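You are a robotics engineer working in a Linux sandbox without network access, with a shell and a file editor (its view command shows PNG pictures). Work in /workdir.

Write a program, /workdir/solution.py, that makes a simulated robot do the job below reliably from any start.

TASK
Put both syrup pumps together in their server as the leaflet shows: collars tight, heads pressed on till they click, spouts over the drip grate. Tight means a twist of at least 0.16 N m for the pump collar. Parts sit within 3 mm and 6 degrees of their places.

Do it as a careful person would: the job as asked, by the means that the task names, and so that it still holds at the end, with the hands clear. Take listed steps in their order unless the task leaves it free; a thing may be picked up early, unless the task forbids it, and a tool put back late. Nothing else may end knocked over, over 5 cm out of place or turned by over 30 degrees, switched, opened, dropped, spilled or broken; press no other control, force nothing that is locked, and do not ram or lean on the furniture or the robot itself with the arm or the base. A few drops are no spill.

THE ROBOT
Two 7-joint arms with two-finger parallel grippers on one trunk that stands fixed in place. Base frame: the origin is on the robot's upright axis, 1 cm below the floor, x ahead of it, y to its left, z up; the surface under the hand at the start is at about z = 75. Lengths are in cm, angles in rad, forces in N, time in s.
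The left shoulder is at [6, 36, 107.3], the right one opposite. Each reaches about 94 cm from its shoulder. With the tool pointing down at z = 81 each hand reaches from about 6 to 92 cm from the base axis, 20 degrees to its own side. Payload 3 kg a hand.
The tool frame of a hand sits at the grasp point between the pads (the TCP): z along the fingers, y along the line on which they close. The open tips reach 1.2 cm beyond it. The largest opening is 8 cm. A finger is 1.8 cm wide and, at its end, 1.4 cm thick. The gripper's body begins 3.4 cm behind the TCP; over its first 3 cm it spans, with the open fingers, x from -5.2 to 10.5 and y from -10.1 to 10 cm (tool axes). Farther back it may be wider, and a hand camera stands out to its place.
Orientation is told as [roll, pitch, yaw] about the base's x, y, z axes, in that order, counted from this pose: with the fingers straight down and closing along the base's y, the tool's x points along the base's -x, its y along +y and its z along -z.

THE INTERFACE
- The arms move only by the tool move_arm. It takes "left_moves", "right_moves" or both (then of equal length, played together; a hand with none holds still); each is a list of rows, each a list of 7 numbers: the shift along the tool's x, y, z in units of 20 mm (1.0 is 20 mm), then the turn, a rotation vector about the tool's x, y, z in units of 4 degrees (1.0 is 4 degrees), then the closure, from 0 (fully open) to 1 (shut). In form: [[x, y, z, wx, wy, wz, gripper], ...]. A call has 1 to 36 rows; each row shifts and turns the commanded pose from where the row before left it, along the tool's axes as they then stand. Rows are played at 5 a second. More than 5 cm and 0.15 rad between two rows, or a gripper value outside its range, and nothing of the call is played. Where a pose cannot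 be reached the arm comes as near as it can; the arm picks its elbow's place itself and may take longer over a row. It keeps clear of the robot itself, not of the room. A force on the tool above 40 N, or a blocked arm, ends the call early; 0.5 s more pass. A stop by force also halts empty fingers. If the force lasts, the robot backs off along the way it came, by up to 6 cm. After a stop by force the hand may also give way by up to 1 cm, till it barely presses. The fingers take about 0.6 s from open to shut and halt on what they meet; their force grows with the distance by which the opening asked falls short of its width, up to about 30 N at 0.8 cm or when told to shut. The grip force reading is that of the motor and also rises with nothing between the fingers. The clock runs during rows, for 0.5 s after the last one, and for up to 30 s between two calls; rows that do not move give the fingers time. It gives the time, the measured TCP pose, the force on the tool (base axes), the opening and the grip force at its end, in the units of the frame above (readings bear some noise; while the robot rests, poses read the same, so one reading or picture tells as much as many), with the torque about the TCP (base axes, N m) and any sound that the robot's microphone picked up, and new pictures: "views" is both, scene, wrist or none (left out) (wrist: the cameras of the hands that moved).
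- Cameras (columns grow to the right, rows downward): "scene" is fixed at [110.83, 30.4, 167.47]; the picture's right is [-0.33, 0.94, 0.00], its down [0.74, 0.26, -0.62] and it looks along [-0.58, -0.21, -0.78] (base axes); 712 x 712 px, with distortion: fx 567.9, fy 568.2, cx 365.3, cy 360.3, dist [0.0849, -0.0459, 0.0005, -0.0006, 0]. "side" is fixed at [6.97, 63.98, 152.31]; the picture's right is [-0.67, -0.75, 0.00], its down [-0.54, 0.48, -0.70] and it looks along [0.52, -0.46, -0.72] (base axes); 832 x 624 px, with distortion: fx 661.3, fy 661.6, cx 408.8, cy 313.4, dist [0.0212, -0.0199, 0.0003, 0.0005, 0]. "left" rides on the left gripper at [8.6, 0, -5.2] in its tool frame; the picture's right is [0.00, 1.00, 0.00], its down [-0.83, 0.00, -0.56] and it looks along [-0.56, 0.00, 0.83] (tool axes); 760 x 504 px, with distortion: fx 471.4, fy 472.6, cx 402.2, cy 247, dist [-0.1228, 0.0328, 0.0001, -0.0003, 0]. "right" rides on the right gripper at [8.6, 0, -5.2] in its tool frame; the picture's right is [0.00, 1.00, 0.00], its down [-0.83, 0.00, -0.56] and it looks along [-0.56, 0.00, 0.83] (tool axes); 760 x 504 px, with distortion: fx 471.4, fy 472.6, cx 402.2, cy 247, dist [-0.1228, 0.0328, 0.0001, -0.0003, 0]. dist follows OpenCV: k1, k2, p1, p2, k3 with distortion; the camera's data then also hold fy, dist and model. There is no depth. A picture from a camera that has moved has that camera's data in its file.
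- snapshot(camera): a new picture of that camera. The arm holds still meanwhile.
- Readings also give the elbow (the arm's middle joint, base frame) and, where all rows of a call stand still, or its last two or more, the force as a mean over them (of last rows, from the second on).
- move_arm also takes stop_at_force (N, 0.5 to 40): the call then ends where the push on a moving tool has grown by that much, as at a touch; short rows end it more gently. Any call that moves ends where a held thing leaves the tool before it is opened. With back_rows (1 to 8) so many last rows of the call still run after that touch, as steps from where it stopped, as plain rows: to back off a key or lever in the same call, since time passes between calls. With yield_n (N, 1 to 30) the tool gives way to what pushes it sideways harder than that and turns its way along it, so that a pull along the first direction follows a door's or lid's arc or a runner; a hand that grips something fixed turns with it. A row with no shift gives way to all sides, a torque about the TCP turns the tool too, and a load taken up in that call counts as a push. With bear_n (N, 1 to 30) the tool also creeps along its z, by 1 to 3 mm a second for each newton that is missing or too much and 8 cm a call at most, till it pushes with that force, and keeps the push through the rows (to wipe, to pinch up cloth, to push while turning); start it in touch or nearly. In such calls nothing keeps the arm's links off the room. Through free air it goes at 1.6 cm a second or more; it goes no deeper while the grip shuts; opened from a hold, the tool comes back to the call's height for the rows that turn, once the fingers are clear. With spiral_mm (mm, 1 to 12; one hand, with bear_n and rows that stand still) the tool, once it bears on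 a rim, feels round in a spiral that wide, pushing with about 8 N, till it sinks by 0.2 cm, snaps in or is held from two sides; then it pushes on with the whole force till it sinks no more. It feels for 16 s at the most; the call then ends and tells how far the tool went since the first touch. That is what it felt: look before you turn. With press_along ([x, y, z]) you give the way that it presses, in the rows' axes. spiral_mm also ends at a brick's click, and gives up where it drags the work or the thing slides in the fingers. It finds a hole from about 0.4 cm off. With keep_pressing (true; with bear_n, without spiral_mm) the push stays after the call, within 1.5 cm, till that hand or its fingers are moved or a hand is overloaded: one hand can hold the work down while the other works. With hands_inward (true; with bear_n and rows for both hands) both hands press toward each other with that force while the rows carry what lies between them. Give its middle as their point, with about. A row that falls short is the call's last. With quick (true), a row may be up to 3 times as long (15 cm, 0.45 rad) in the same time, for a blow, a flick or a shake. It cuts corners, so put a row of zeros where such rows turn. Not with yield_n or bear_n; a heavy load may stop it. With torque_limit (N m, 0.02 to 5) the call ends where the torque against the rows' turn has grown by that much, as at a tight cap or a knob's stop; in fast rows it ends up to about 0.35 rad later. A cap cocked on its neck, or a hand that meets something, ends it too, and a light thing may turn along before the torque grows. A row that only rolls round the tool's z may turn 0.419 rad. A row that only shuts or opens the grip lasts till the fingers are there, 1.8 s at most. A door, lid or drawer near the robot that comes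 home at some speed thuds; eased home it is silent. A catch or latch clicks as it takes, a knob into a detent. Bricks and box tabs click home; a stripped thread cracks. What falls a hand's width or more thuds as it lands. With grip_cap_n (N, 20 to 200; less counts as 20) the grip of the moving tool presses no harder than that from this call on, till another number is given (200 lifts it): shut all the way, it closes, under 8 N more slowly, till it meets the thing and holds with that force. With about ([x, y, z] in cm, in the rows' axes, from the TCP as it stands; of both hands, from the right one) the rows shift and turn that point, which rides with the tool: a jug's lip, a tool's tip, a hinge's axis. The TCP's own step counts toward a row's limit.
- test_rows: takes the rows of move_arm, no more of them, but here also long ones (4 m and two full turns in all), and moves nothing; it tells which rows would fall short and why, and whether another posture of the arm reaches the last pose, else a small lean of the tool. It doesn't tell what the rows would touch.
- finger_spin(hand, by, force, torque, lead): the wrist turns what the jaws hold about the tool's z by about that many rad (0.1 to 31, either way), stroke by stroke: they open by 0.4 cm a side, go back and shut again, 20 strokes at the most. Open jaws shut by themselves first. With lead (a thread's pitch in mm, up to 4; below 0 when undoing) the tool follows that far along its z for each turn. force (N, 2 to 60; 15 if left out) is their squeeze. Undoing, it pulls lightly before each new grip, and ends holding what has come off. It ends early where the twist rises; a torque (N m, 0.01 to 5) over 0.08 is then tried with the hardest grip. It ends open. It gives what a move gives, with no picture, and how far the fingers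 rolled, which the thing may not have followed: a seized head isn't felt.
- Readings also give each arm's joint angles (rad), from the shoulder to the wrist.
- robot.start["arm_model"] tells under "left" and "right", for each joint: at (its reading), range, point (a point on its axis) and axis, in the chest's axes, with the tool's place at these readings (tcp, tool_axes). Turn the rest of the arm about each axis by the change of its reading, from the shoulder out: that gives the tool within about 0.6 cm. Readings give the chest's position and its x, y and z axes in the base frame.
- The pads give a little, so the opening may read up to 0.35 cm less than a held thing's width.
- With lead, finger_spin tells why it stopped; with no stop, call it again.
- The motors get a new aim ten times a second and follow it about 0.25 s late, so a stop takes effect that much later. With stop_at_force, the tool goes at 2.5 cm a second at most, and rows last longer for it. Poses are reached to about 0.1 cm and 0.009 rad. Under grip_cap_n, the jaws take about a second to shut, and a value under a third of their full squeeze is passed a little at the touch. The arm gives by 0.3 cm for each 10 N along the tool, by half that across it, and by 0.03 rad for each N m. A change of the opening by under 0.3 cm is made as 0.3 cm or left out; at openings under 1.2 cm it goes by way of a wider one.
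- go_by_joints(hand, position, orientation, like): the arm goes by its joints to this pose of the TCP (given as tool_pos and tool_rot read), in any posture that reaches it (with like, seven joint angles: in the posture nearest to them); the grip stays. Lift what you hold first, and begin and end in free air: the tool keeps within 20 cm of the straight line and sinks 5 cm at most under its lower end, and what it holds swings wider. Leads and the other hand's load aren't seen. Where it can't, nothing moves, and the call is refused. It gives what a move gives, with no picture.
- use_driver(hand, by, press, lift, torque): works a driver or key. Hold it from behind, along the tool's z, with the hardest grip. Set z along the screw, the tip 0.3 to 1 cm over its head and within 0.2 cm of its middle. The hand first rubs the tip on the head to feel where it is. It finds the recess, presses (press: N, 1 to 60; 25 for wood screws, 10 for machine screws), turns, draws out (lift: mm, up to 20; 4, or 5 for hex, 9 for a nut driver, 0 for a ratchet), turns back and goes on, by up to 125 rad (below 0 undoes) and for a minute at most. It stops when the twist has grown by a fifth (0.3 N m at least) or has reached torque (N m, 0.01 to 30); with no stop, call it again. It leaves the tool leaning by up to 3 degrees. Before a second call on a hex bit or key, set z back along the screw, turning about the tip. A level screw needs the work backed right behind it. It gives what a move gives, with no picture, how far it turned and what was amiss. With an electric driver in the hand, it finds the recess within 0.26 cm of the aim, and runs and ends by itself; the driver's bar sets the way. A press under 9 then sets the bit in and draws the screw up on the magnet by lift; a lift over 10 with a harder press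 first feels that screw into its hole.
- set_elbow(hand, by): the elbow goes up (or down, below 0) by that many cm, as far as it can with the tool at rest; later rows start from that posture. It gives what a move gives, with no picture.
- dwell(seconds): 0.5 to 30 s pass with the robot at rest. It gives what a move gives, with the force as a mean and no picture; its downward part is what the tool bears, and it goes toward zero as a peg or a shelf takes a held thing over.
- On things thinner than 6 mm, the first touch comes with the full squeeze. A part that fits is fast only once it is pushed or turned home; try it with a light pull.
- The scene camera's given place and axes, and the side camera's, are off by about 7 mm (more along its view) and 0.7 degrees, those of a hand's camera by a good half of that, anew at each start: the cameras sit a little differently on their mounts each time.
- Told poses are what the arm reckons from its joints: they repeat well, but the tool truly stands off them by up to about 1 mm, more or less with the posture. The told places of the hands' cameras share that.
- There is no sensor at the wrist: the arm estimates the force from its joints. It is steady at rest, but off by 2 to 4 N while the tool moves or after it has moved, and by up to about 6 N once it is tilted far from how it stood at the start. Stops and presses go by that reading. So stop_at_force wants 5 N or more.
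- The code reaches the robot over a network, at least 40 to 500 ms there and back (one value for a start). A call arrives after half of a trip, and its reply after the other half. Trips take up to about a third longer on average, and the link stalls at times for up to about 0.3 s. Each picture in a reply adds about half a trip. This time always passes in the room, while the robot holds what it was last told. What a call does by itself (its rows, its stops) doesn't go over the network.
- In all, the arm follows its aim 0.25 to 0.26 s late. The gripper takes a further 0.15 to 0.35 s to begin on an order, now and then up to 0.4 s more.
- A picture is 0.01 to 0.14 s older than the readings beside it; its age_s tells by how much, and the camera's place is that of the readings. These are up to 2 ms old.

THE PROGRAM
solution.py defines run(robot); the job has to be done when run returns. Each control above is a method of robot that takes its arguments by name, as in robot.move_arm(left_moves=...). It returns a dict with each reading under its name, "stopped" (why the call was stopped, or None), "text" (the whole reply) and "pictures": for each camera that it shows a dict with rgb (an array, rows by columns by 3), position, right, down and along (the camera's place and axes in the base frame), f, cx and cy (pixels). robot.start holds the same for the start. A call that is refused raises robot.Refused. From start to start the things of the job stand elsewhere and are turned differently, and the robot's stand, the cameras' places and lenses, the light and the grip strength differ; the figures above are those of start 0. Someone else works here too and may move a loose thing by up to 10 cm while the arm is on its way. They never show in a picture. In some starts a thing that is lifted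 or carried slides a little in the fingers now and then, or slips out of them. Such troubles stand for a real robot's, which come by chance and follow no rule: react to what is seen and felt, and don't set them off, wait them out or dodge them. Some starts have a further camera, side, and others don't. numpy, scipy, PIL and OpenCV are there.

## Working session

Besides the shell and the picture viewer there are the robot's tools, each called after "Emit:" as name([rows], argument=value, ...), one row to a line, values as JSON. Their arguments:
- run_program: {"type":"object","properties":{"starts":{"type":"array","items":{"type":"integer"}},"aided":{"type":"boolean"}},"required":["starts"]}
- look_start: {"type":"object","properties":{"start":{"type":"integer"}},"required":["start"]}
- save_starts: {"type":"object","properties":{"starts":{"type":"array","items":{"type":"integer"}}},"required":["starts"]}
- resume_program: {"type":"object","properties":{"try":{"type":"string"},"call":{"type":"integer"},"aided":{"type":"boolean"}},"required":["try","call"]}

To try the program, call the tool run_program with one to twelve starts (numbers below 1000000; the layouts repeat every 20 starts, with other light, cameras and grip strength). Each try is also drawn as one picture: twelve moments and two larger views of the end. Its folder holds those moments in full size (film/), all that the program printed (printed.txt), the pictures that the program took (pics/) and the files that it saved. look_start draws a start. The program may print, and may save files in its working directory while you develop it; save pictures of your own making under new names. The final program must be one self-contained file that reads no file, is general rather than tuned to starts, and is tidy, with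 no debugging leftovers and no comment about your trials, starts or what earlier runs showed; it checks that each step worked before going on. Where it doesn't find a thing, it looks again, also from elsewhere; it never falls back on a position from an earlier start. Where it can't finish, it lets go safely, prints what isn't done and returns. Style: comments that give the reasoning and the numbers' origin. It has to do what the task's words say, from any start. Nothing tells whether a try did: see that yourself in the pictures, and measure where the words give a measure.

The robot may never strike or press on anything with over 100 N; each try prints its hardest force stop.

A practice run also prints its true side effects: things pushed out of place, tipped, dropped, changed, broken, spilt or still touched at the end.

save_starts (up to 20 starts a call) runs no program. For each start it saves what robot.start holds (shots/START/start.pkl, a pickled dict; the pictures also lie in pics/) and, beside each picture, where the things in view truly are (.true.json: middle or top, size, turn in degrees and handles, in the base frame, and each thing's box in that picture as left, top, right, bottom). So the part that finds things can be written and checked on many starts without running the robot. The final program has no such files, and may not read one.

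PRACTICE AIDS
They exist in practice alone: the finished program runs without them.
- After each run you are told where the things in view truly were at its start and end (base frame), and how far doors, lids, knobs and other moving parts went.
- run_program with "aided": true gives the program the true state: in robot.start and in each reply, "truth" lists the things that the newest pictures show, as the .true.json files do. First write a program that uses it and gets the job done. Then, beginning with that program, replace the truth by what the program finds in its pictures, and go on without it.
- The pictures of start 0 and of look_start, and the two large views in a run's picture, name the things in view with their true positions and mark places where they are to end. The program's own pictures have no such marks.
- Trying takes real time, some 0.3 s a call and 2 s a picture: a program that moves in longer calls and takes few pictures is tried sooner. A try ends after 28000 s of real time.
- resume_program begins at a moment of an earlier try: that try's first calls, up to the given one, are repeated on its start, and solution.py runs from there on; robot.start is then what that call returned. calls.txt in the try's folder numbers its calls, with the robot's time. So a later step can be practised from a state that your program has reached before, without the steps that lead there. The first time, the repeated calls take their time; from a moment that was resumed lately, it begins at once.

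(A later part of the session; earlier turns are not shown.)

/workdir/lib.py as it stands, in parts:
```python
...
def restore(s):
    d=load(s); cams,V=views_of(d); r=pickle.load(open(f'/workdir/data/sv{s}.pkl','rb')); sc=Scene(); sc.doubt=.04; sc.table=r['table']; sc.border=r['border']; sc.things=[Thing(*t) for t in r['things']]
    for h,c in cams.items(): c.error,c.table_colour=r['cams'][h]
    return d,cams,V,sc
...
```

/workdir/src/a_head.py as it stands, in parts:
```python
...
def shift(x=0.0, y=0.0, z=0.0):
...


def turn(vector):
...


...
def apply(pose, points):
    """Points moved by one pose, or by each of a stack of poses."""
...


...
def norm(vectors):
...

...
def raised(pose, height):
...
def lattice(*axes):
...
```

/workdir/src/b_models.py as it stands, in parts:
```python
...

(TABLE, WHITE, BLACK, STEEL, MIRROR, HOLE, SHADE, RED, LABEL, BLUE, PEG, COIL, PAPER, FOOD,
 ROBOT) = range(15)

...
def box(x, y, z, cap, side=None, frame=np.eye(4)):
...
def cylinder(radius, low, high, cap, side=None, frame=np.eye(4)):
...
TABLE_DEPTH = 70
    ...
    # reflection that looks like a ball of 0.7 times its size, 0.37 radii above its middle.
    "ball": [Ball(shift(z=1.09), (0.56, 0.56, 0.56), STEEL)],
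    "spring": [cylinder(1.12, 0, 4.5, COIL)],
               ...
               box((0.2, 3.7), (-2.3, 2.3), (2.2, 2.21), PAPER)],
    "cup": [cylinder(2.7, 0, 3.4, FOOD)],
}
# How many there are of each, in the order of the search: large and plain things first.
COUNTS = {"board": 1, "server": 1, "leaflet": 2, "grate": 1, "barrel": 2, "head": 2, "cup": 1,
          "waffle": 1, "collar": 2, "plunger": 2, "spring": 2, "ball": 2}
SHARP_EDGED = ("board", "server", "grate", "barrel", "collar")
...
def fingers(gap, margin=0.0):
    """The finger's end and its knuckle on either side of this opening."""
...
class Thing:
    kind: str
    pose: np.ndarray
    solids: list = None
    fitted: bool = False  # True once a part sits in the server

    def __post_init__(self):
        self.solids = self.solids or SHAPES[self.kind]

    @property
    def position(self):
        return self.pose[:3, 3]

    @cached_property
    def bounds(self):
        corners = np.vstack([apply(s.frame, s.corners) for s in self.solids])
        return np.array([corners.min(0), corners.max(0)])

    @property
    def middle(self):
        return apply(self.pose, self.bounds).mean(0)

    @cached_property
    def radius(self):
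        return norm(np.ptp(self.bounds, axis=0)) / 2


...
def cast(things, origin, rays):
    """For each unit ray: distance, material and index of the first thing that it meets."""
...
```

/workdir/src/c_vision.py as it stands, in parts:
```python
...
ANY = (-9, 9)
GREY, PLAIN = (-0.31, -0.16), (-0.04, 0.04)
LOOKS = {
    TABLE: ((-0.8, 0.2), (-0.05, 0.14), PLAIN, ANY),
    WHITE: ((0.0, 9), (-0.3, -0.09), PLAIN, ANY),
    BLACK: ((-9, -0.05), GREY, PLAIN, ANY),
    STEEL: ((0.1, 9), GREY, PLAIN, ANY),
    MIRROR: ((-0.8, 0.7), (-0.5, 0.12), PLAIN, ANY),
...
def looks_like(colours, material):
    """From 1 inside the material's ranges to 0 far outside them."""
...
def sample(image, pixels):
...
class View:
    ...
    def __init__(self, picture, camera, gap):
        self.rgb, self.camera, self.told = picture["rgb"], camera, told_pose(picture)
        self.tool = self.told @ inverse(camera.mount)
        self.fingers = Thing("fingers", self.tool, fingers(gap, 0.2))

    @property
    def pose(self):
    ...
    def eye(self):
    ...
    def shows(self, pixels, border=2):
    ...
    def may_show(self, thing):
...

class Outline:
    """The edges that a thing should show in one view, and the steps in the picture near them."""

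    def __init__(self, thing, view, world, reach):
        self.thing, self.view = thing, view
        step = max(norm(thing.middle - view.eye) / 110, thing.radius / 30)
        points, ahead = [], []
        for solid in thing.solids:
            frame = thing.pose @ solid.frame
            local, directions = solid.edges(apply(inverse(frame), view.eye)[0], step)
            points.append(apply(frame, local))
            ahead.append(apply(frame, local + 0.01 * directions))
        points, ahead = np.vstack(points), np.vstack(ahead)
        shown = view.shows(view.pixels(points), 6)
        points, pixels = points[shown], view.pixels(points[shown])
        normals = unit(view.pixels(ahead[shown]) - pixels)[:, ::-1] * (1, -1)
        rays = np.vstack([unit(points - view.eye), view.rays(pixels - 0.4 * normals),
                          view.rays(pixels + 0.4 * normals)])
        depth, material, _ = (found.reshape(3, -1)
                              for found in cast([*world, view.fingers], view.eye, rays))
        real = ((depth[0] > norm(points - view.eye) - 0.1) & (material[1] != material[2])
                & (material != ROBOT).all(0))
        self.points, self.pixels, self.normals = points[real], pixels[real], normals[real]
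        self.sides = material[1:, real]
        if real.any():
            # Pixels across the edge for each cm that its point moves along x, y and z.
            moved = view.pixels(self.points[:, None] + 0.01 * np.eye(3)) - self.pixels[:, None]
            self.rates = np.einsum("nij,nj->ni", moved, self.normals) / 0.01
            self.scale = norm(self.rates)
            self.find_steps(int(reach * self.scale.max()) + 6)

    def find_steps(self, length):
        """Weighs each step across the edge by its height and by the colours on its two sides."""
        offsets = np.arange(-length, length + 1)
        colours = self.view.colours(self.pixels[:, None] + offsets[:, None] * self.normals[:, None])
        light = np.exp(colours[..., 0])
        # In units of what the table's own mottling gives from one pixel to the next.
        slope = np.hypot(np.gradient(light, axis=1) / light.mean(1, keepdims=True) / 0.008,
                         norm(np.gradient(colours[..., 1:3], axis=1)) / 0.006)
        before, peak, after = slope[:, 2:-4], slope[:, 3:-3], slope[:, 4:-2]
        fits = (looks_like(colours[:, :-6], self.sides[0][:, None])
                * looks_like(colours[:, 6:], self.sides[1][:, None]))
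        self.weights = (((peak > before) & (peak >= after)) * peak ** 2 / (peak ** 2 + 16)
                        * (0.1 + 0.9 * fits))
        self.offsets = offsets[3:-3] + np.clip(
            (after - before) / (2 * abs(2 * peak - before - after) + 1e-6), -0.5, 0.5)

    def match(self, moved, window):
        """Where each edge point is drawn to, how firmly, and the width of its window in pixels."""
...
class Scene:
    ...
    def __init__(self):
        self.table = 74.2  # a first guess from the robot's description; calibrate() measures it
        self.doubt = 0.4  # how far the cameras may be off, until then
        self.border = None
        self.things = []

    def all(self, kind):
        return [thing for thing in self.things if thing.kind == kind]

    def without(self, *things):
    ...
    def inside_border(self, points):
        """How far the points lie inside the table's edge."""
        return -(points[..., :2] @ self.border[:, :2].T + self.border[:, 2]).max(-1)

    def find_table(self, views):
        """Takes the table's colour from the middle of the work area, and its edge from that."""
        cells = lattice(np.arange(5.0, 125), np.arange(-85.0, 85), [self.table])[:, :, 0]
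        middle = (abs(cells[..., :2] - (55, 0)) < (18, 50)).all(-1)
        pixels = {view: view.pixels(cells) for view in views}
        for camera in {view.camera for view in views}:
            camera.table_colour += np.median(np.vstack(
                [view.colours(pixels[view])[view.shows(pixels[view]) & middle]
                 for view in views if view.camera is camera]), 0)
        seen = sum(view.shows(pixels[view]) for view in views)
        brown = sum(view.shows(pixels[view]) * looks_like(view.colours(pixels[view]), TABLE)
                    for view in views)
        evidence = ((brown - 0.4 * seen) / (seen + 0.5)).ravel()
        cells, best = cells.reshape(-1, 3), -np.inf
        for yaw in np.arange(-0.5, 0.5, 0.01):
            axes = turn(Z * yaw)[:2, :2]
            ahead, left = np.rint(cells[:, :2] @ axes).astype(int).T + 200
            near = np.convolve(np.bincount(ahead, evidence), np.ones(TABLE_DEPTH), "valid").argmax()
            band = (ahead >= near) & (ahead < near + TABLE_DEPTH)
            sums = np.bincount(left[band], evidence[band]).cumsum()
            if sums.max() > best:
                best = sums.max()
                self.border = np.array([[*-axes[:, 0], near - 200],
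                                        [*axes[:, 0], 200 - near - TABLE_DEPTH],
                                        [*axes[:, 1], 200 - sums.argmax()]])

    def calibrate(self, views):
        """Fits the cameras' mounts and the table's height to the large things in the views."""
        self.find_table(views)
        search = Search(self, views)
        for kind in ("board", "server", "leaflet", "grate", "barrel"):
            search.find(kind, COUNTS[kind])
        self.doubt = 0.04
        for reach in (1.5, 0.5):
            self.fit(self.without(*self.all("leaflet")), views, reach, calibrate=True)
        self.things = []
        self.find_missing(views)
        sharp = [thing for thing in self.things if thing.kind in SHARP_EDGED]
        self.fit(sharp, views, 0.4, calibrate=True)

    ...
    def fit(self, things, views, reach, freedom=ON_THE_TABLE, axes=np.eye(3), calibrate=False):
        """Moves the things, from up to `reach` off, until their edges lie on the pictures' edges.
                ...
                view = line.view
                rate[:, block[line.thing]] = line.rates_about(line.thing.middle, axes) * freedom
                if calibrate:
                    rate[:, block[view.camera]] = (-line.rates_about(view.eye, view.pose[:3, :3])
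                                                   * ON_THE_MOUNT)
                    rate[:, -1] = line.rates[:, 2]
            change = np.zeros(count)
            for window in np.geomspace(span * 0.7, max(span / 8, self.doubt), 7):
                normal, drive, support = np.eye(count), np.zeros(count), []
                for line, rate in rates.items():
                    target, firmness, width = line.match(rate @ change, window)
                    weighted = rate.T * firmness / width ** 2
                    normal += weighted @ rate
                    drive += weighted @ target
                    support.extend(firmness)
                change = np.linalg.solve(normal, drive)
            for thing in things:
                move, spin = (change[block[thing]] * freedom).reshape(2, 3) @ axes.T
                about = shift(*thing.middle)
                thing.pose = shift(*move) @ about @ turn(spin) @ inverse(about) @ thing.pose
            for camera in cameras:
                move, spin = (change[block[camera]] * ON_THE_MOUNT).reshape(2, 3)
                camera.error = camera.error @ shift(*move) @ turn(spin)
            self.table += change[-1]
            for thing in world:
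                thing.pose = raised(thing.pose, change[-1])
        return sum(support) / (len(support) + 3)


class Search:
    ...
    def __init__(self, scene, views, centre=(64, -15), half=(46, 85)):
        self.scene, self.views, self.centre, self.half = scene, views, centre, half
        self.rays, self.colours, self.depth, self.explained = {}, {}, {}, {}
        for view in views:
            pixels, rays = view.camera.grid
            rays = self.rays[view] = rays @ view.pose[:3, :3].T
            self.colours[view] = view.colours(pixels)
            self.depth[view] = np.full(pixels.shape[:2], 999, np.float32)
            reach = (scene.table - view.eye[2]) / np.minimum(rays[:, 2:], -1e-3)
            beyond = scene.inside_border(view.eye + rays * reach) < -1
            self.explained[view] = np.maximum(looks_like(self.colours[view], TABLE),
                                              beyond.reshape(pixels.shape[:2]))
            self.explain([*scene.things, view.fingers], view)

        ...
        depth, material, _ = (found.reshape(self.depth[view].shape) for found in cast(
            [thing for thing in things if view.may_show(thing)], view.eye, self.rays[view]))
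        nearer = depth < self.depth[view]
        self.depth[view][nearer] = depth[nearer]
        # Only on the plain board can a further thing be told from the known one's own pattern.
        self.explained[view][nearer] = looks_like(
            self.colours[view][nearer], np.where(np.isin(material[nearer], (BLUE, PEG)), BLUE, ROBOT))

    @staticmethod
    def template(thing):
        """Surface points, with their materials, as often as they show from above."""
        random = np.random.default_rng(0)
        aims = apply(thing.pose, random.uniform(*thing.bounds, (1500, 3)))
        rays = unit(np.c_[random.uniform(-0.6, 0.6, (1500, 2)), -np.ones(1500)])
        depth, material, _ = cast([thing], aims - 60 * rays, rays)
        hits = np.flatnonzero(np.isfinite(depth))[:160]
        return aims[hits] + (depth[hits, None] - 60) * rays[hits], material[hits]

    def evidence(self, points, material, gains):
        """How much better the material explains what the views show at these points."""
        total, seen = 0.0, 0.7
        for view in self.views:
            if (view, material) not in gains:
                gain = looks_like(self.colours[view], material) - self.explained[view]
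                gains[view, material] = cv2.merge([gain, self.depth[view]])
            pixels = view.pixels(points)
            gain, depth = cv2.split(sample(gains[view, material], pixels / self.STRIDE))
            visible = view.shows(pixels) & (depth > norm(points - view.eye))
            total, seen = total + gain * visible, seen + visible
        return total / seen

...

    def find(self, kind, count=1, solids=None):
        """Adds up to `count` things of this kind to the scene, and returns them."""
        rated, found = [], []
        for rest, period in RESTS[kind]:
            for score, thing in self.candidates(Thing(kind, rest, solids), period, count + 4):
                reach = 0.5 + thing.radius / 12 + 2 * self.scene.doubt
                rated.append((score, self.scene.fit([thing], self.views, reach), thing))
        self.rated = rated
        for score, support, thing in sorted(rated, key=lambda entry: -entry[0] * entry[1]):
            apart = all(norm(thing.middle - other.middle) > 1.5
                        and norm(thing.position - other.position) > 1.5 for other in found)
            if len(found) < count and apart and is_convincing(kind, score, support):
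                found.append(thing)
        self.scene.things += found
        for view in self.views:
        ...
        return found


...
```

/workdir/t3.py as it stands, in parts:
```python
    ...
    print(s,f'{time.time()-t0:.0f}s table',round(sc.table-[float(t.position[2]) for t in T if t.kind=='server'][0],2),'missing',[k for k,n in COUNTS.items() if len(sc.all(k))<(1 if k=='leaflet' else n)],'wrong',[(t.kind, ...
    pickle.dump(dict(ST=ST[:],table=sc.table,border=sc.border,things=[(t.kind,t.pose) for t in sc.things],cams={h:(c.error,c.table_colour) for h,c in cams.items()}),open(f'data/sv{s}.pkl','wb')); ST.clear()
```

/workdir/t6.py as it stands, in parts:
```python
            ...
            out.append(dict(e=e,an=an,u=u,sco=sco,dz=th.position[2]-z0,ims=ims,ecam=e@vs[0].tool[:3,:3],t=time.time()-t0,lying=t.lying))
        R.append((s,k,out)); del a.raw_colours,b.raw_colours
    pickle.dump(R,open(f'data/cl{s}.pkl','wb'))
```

View /workdir/v/a.png

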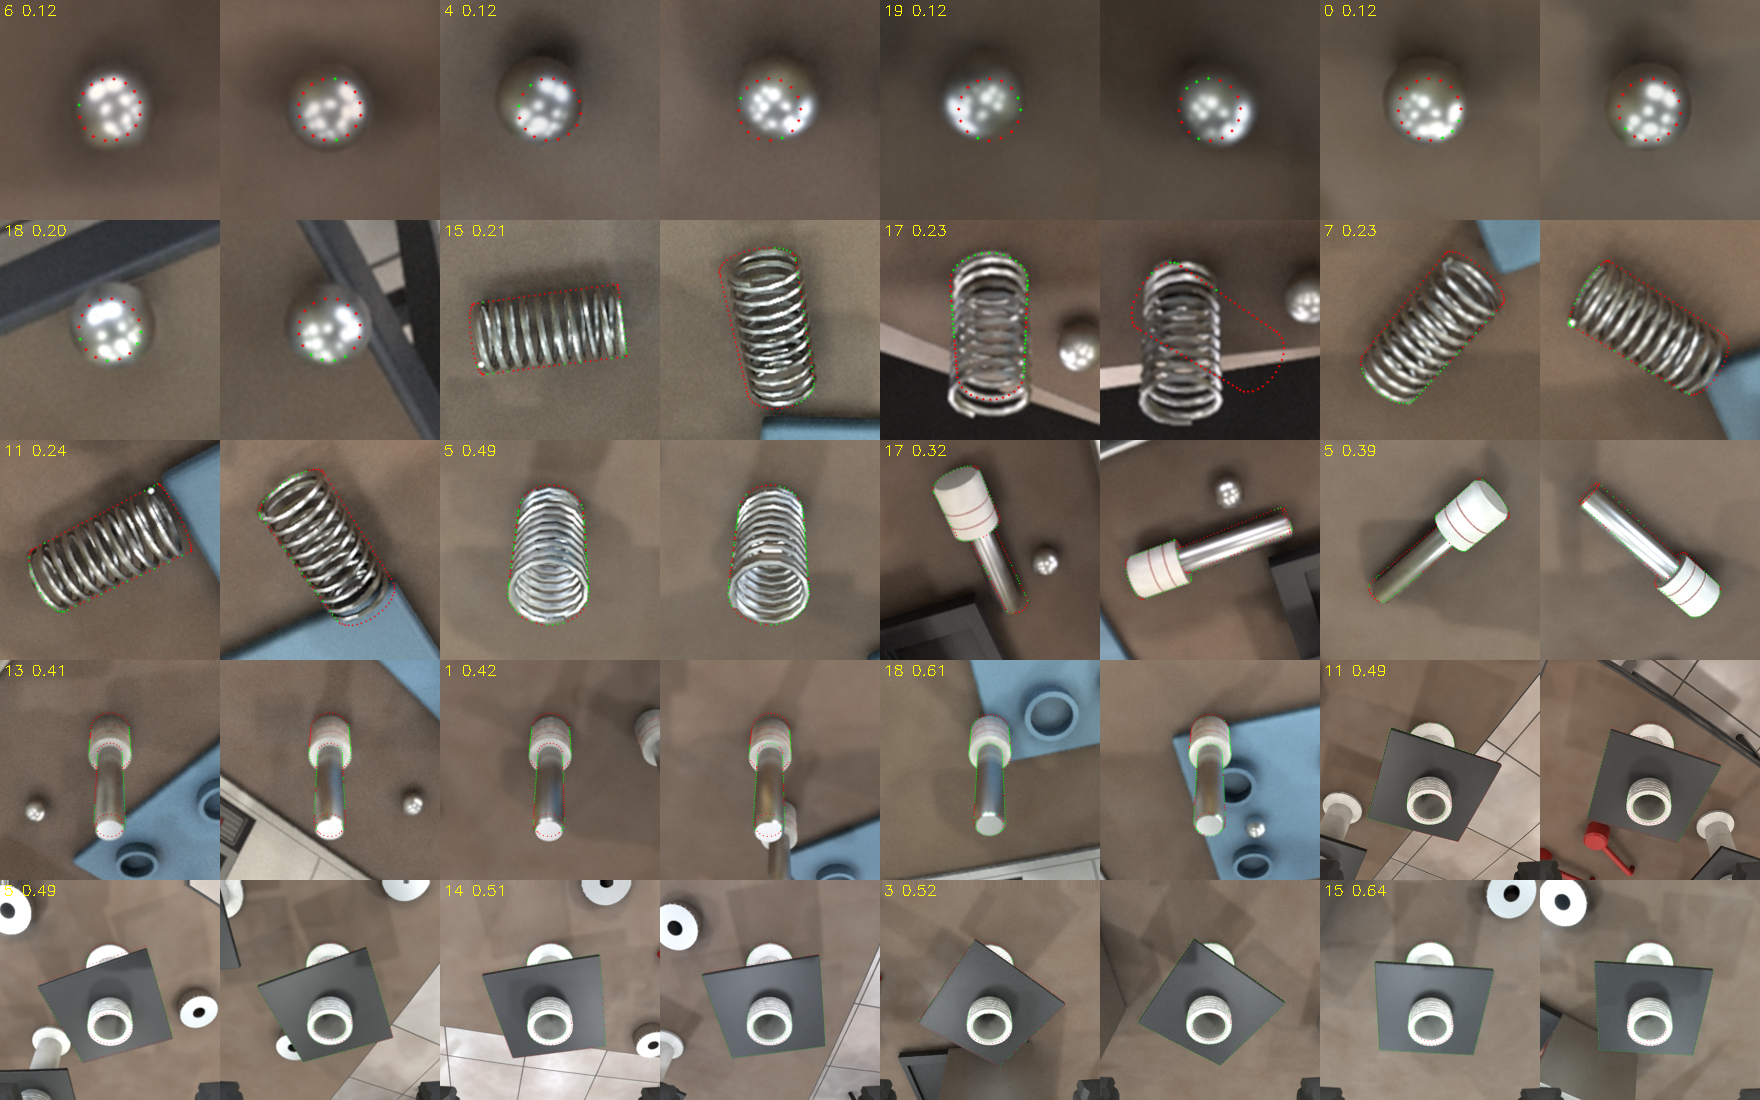

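```bash
cd /workdir && python3 - <<'E'
s=open('src/c_vision.py').read()
def rep(a,b):
    global s
    assert a in s,a
    s=s.replace(a,b)
i=s.index("    @cached_property\n    def raw_colours"); j=s.index("class Outline")
s=s[:i]+'''    def colours(self, pixels, blur=1):
        """The four figures of LOOKS at these pixels."""
        if blur not in self.figures:
            def smooth(image, sigma):
                return cv2.GaussianBlur(image, None, sigma * blur)

            rgb = self.rgb.astype(np.float32) + 8  # keeps the grain of black pixels small
            red, green, blue = cv2.split(np.log(smooth(rgb, 1.2)))
            light = np.log(smooth(rgb.mean(-1), 0.7))
            detail = smooth(abs(light - smooth(light, 2.0)), 2.0)
            self.figures[blur] = cv2.merge(
                [light, red - blue, red - green - 0.55 * (red - blue), detail])
        return sample(self.figures[blur], pixels) - self.camera.table_colour


'''+s[j:]
rep("fingers(gap, 0.2))\n","fingers(gap, 0.2))\n        self.figures = {}\n")
rep("        step = max(norm(thing.middle - view.eye) / 110, thing.radius / 30)\n",'''        pixel_size = norm(thing.middle - view.eye) / view.camera.focal[0]
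        step = max(4 * pixel_size, thing.radius / 30)
        # A spring's coils and a ball's highlights only merge into an outline at 1 mm a pixel.
        self.blur = max(1, round(0.1 / pixel_size)) if thing.kind in ("spring", "ball") else 1
''')
rep("moved, self.normals) / 0.01","moved, self.normals) / 0.01 / self.blur")
rep("        colours = self.view.colours(self.pixels[:, None] + offsets[:, None] * self.normals[:, None])\n","        across = self.blur * offsets[:, None] * self.normals[:, None]\n        colours = self.view.colours(self.pixels[:, None] + across, self.blur)\n")
rep("    PAPER:","    SHINE: ((0.1, 9), (-0.48, -0.12), PLAIN, (0.04, 9)),\n    PAPER:")
rep("    ROBOT:","    FLOOR: (ANY, ANY, ANY, ANY),\n    ROBOT:")
# the floor as a thing
i=s.index("                self.border = np.array"); j=s.index("    def calibrate")
s=s[:i]+'''                self.corner = turn(Z * yaw) @ shift(near - 200, sums.argmax() - 200)
        self.things = [Thing("floor", raised(self.corner, self.table))]

'''+s[j:]
rep("        return -(points[..., :2] @ self.border[:, :2].T + self.border[:, 2]).max(-1)","        ahead, left = np.moveaxis((points[..., :2] - self.corner[:2, 3]) @ self.corner[:2, :2], -1, 0)\n        return np.minimum(np.minimum(ahead, TABLE_DEPTH - ahead), -left)")
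rep("        self.border = None\n","        self.corner = None  # the frame at the table's near left corner\n")
rep('self.fit(self.without(*self.all("leaflet")), views, reach, calibrate=True)\n        self.things = []','self.fit(self.all(*SHARP_EDGED), views, reach, calibrate=True)\n        self.things = self.all("floor")')
rep("        sharp = [thing for thing in self.things if thing.kind in SHARP_EDGED]\n        self.fit(sharp,","        self.fit(self.all(*SHARP_EDGED),")
rep("    def all(self, kind):\n        return [thing for thing in self.things if thing.kind == kind]","    def all(self, *kinds):\n        return [thing for thing in self.things if thing.kind in kinds]")
i=s.index("        self.rays, self.colours, self.depth"); j=s.index("    @staticmethod\n    def template")
s=s[:i]+'''        self.rays, self.colours, self.depth, self.material = {}, {}, {}, {}
        for view in views:
            pixels, rays = view.camera.grid
            self.rays[view] = rays @ view.pose[:3, :3].T
            self.colours[view] = view.colours(pixels)
            self.depth[view] = np.full(pixels.shape[:2], 999, np.float32)
            self.material[view] = np.full(pixels.shape[:2], TABLE)
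            self.explain([*scene.things, view.fingers], view)

    def explain(self, things, view):
        depth, material, _ = (found.reshape(self.depth[view].shape) for found in cast(
            [thing for thing in things if view.may_show(thing)], view.eye, self.rays[view]))
        nearer = depth < self.depth[view]
        self.depth[view][nearer], self.material[view][nearer] = depth[nearer], material[nearer]

    def gain(self, view, material):
        """For each pixel: how much better the material fits than what is known there, how much
        that counts, and the known depth. Only the table and the board are plain enough to
        count in full."""
        colours, known = self.colours[view], self.material[view]
        known = np.select([known == TABLE, np.isin(known, (BLUE, PEG))], [TABLE, BLUE], FLOOR)
        weight = np.where(known == FLOOR, 0.3, 1).astype(np.float32)
        return cv2.merge([(looks_like(colours, material) - looks_like(colours, known)) * weight,
                          weight, self.depth[view]])

'''+s[j:]
i=s.index("                gain = looks_like(self.colours[view]"); j=s.index("    def find(self, kind")
s=s[:i]+'''                gains[view, material] = self.gain(view, material)
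            pixels = view.pixels(points)
            gain, weight, depth = cv2.split(sample(gains[view, material], pixels / self.STRIDE))
            visible = view.shows(pixels) & (depth > norm(points - view.eye))
            total, seen = total + gain * visible, seen + weight * visible
        return total / seen

    def candidates(self, model, period, count):
        """The best places and turns for a thing that rests as the model does."""
        step = max(0.4, model.radius / 13)
        points, materials = self.template(model)
        margin = int(norm(points[:, :2]).max() / step) + 1
        counts = (np.array(self.half) / step).astype(int)
        cells = self.centre + step * lattice(*[np.arange(-n, n + 1) for n in counts + margin])
        ground, gains = self.scene.ground(cells), {}
        keys = list(zip(np.rint(points[:, 2] / (2.5 * step) - 0.01) * 2.5 * step, materials))
        layers = {key: self.evidence(np.dstack([cells, ground + key[0]]), key[1], gains)
                  for key in set(keys)}
        poses = [turn(Z * yaw) for yaw in np.arange(0, period + 1e-6, 1.5 / margin)]
        scores = np.zeros((len(poses), *2 * counts + 1), np.float32)
        for score, pose in zip(scores, poses):
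            corners = np.rint(apply(pose, points)[:, :2] / step).astype(int) + margin
            for (i, j), key in zip(corners, keys):
                score += layers[key][i:i + score.shape[0], j:j + score.shape[1]] / len(keys)
        # A thing stands out from its surroundings; a spot on something larger does not.
        around = (1, 4 * margin + 1, 4 * margin + 1)
        scores -= 1.5 * ndimage.uniform_filter(scores.clip(0), around, mode="constant")
        best_nearby = ndimage.maximum_filter(scores, 7, mode=("wrap", "nearest", "nearest"))
        peaks = np.argwhere((scores == best_nearby) & (scores > 0.03))
        for k, i, j in sorted(peaks, key=lambda peak: -scores[tuple(peak)])[:count]:
            cell = i + margin, j + margin
            pose = shift(*cells[cell], ground[cell]) @ poses[k] @ model.pose
            yield scores[k, i, j], Thing(model.kind, pose, model.solids)

'''+s[j:]
rep("normal, drive, support = np.eye(count), np.zeros(count), []","normal, drive = np.eye(count), np.zeros(count)")
rep("                    support.extend(firmness)\n","")
rep("        return sum(support) / (len(support) + 3)","        support = np.concatenate([line.match(rate @ change, self.doubt + 0.04)[1]\n                                  for line, rate in rates.items()])\n        return support.sum() / (len(support) + 3)")
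open('src/c_vision.py','w').write(s)
s=open('src/b_models.py').read()
rep("COIL, PAPER, FOOD,\n ROBOT) = range(15)","COIL, SHINE, PAPER, FOOD,\n FLOOR, ROBOT) = range(17)")
rep("0.56), STEEL)]","0.56), SHINE)]")
rep('''    "cup": [cylinder(2.7, 0, 3.4, FOOD)],
''','''    "cup": [cylinder(2.7, 0, 3.4, FOOD)],
    # Whatever shows past the table's near, far and left edge, from its near left corner.
    "floor": [box(x, y, (-0.01, 0), FLOOR) for x, y in (
        ((-150, 0), (-250, 0)), ((TABLE_DEPTH, 250), (-250, 0)), ((-150, 250), (0, 150)))],
''')
open('src/b_models.py','w').write(s)
E
sed -i "s/border=sc.border/border=sc.corner/" t3.py; sed -i "s/sc.border=r/sc.corner=r/" lib.py; sed -i "s/del a.raw_colours,b.raw_colours/a.figures.clear(); b.figures.clear()/" t6.py
./par.sh t3.py | cut -c1-150 | head -30; ./par.sh t6.py | head -12; python3 t7.py ball spring plunger grate 2>&1 | tail -9
```

```text
0 26s table -0.02 missing [] wrong [('floor', array([33.  , 59.  , 74.88]))] [array([ 89., -11.])]
1 30s table -0.06 missing [] wrong [('floor', array([25.85, 61.25, 74.34]))] [array([ 79., -15.]), array([ 79., -82.])]
2 25s table -0.12 missing [] wrong [('floor', array([21.  , 61.  , 73.88]))] [array([ 76., -16.]), array([ 77., -81.])]
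3 31s table -0.12 missing ['head'] wrong [('floor', array([49.44, 51.77, 73.38]))] [array([ 89., -40.])]
4 28s table 0.0 missing [] wrong [('floor', array([34.29, 64.33, 74.6 ]))] [array([91., -1.]), array([ 89., -78.])]
5 29s table -0.15 missing [] wrong [('floor', array([40.53, 57.54, 74.35]))] [array([ 93., -24.])]
6 29s table -0.14 missing [] wrong [('floor', array([24.62, 80.52, 73.36]))] [array([80., -0.]), array([ 78., -80.])]
7 29s table -0.12 missing [] wrong [('floor', array([35.63, 56.82, 73.98]))] [array([ 86., -26.])]
8 29s table -0.05 missing [] wrong [('floor', array([29.59, 41.3 , 73.05]))] [array([ 90., -28.])]
9 27s table 0.05 missing [] wrong [('floor', array([36.38, 62.37, 73.95]))] [array([ 93., -16.])]
10 30s table -0.06 missing [] wrong [('floor', array([21.46, 54.22, 73.54]))] [array([ 79., -12.]), array([ 80., -86.])]
11 28s table 0.0 missing [] wrong [('floor', array([43.15, 61.92, 74.9 ]))] [array([ 94., -16.])]
12 29s table -0.06 missing [] wrong [('floor', array([29.  , 61.  , 74.84]))] [array([ 88., -12.]), array([ 85., -81.])]
13 29s table -0.12 missing [] wrong [('floor', array([21.43, 57.22, 74.48]))] [array([ 79., -16.]), array([ 80., -85.])]
14 27s table -0.19 missing [] wrong [('floor', array([28.74, 54.47, 74.61]))] [array([ 88., -10.])]
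15 28s table -0.01 missing [] wrong [('floor', array([34.54, 55.42, 74.69]))] [array([ 83., -23.]), array([ 79., -91.])]
16 29s table -0.05 missing [] wrong [('floor', array([33.56, 49.18, 74.65]))] [array([ 82., -23.])]
17 28s table -0.03 missing [] wrong [('floor', array([31.38, 47.37, 73.57]))] [array([ 82., -23.]), array([ 91., -88.])]
18 29s table -0.01 missing [] wrong [('floor', array([34.67, 49.63, 74.39]))] [array([ 79., -38.])]
19 28s table -0.04 missing [] wrong [('floor', array([22.25, 58.69, 73.16]))] [array([ 81., -12.]), array([ 83., -82.])]
16 spring [67.6  0.  74.7] 1 MISS []
server 40 truth [0.08 0.13 0.2 ] a-b [0.07 0.15 0.23] worst 1 toolx [-0.    0.01] freez-true [-0.14 -0.06  0.04] u [0.61 0.72 0.79] sc [0.3  0.38] t 0.6
grate 20 truth [0.08 0.15 0.29] a-b [0.12 0.2  0.35] worst 14 toolx [-0.02  0.02] freez-true [-0.35 -0.17 -0.05] u [0.56 0.65 0.7 ] sc [0.33 0.47] t 0.3
barrel 40 truth [0.07 0.12 0.15] a-b [0.09 0.16 0.19] worst 5 toolx [-0.04  0.02] freez-true [-0.1  -0.02  0.06] u [0.71 0.82 0.86] sc [0.22 0.41] t 0.5
head 38 truth [0.09 0.17 0.27] a-b [0.14 0.22 0.89] worst 18 toolx [-0.1   0.03] freez-true [-0.17  0.08  0.15] u [0.6  0.67 0.73] sc [0.1  0.48] t 0.4
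collar 40 truth [0.07 0.14 0.24] a-b [0.1  0.18 0.22] worst 3 toolx [-0.06  0.01] freez-true [-0.01  0.05  0.14] u [0.56 0.68 0.75] sc [0.29 0.46] t 0.3
plunger 40 truth [0.08 0.13 0.18] a-b [0.15 1.6  9.1 ] worst 5 toolx [-0.05  0.01] freez-true [-0.16  0.    0.18] u [0.28 0.53 0.73] sc [0.09 0.25] t 0.5
spring 39 truth [0.07 0.13 3.62] a-b [0.14 1.45 2.58] worst 17 toolx [-0.05  0.01] freez-true [-0.25 -0.09  0.23] u [0.38 0.48 0.75] sc [0.05 0.37] t 0.3
ball 39 truth [0.1  0.16 0.28] a-b [0.1  0.23 0.34] worst 1 toolx [0.01 0.02] freez-true [-0.2  -0.05  0.23] u [0.3  0.51 0.62] sc [0.12 0.26] t 0.2
```

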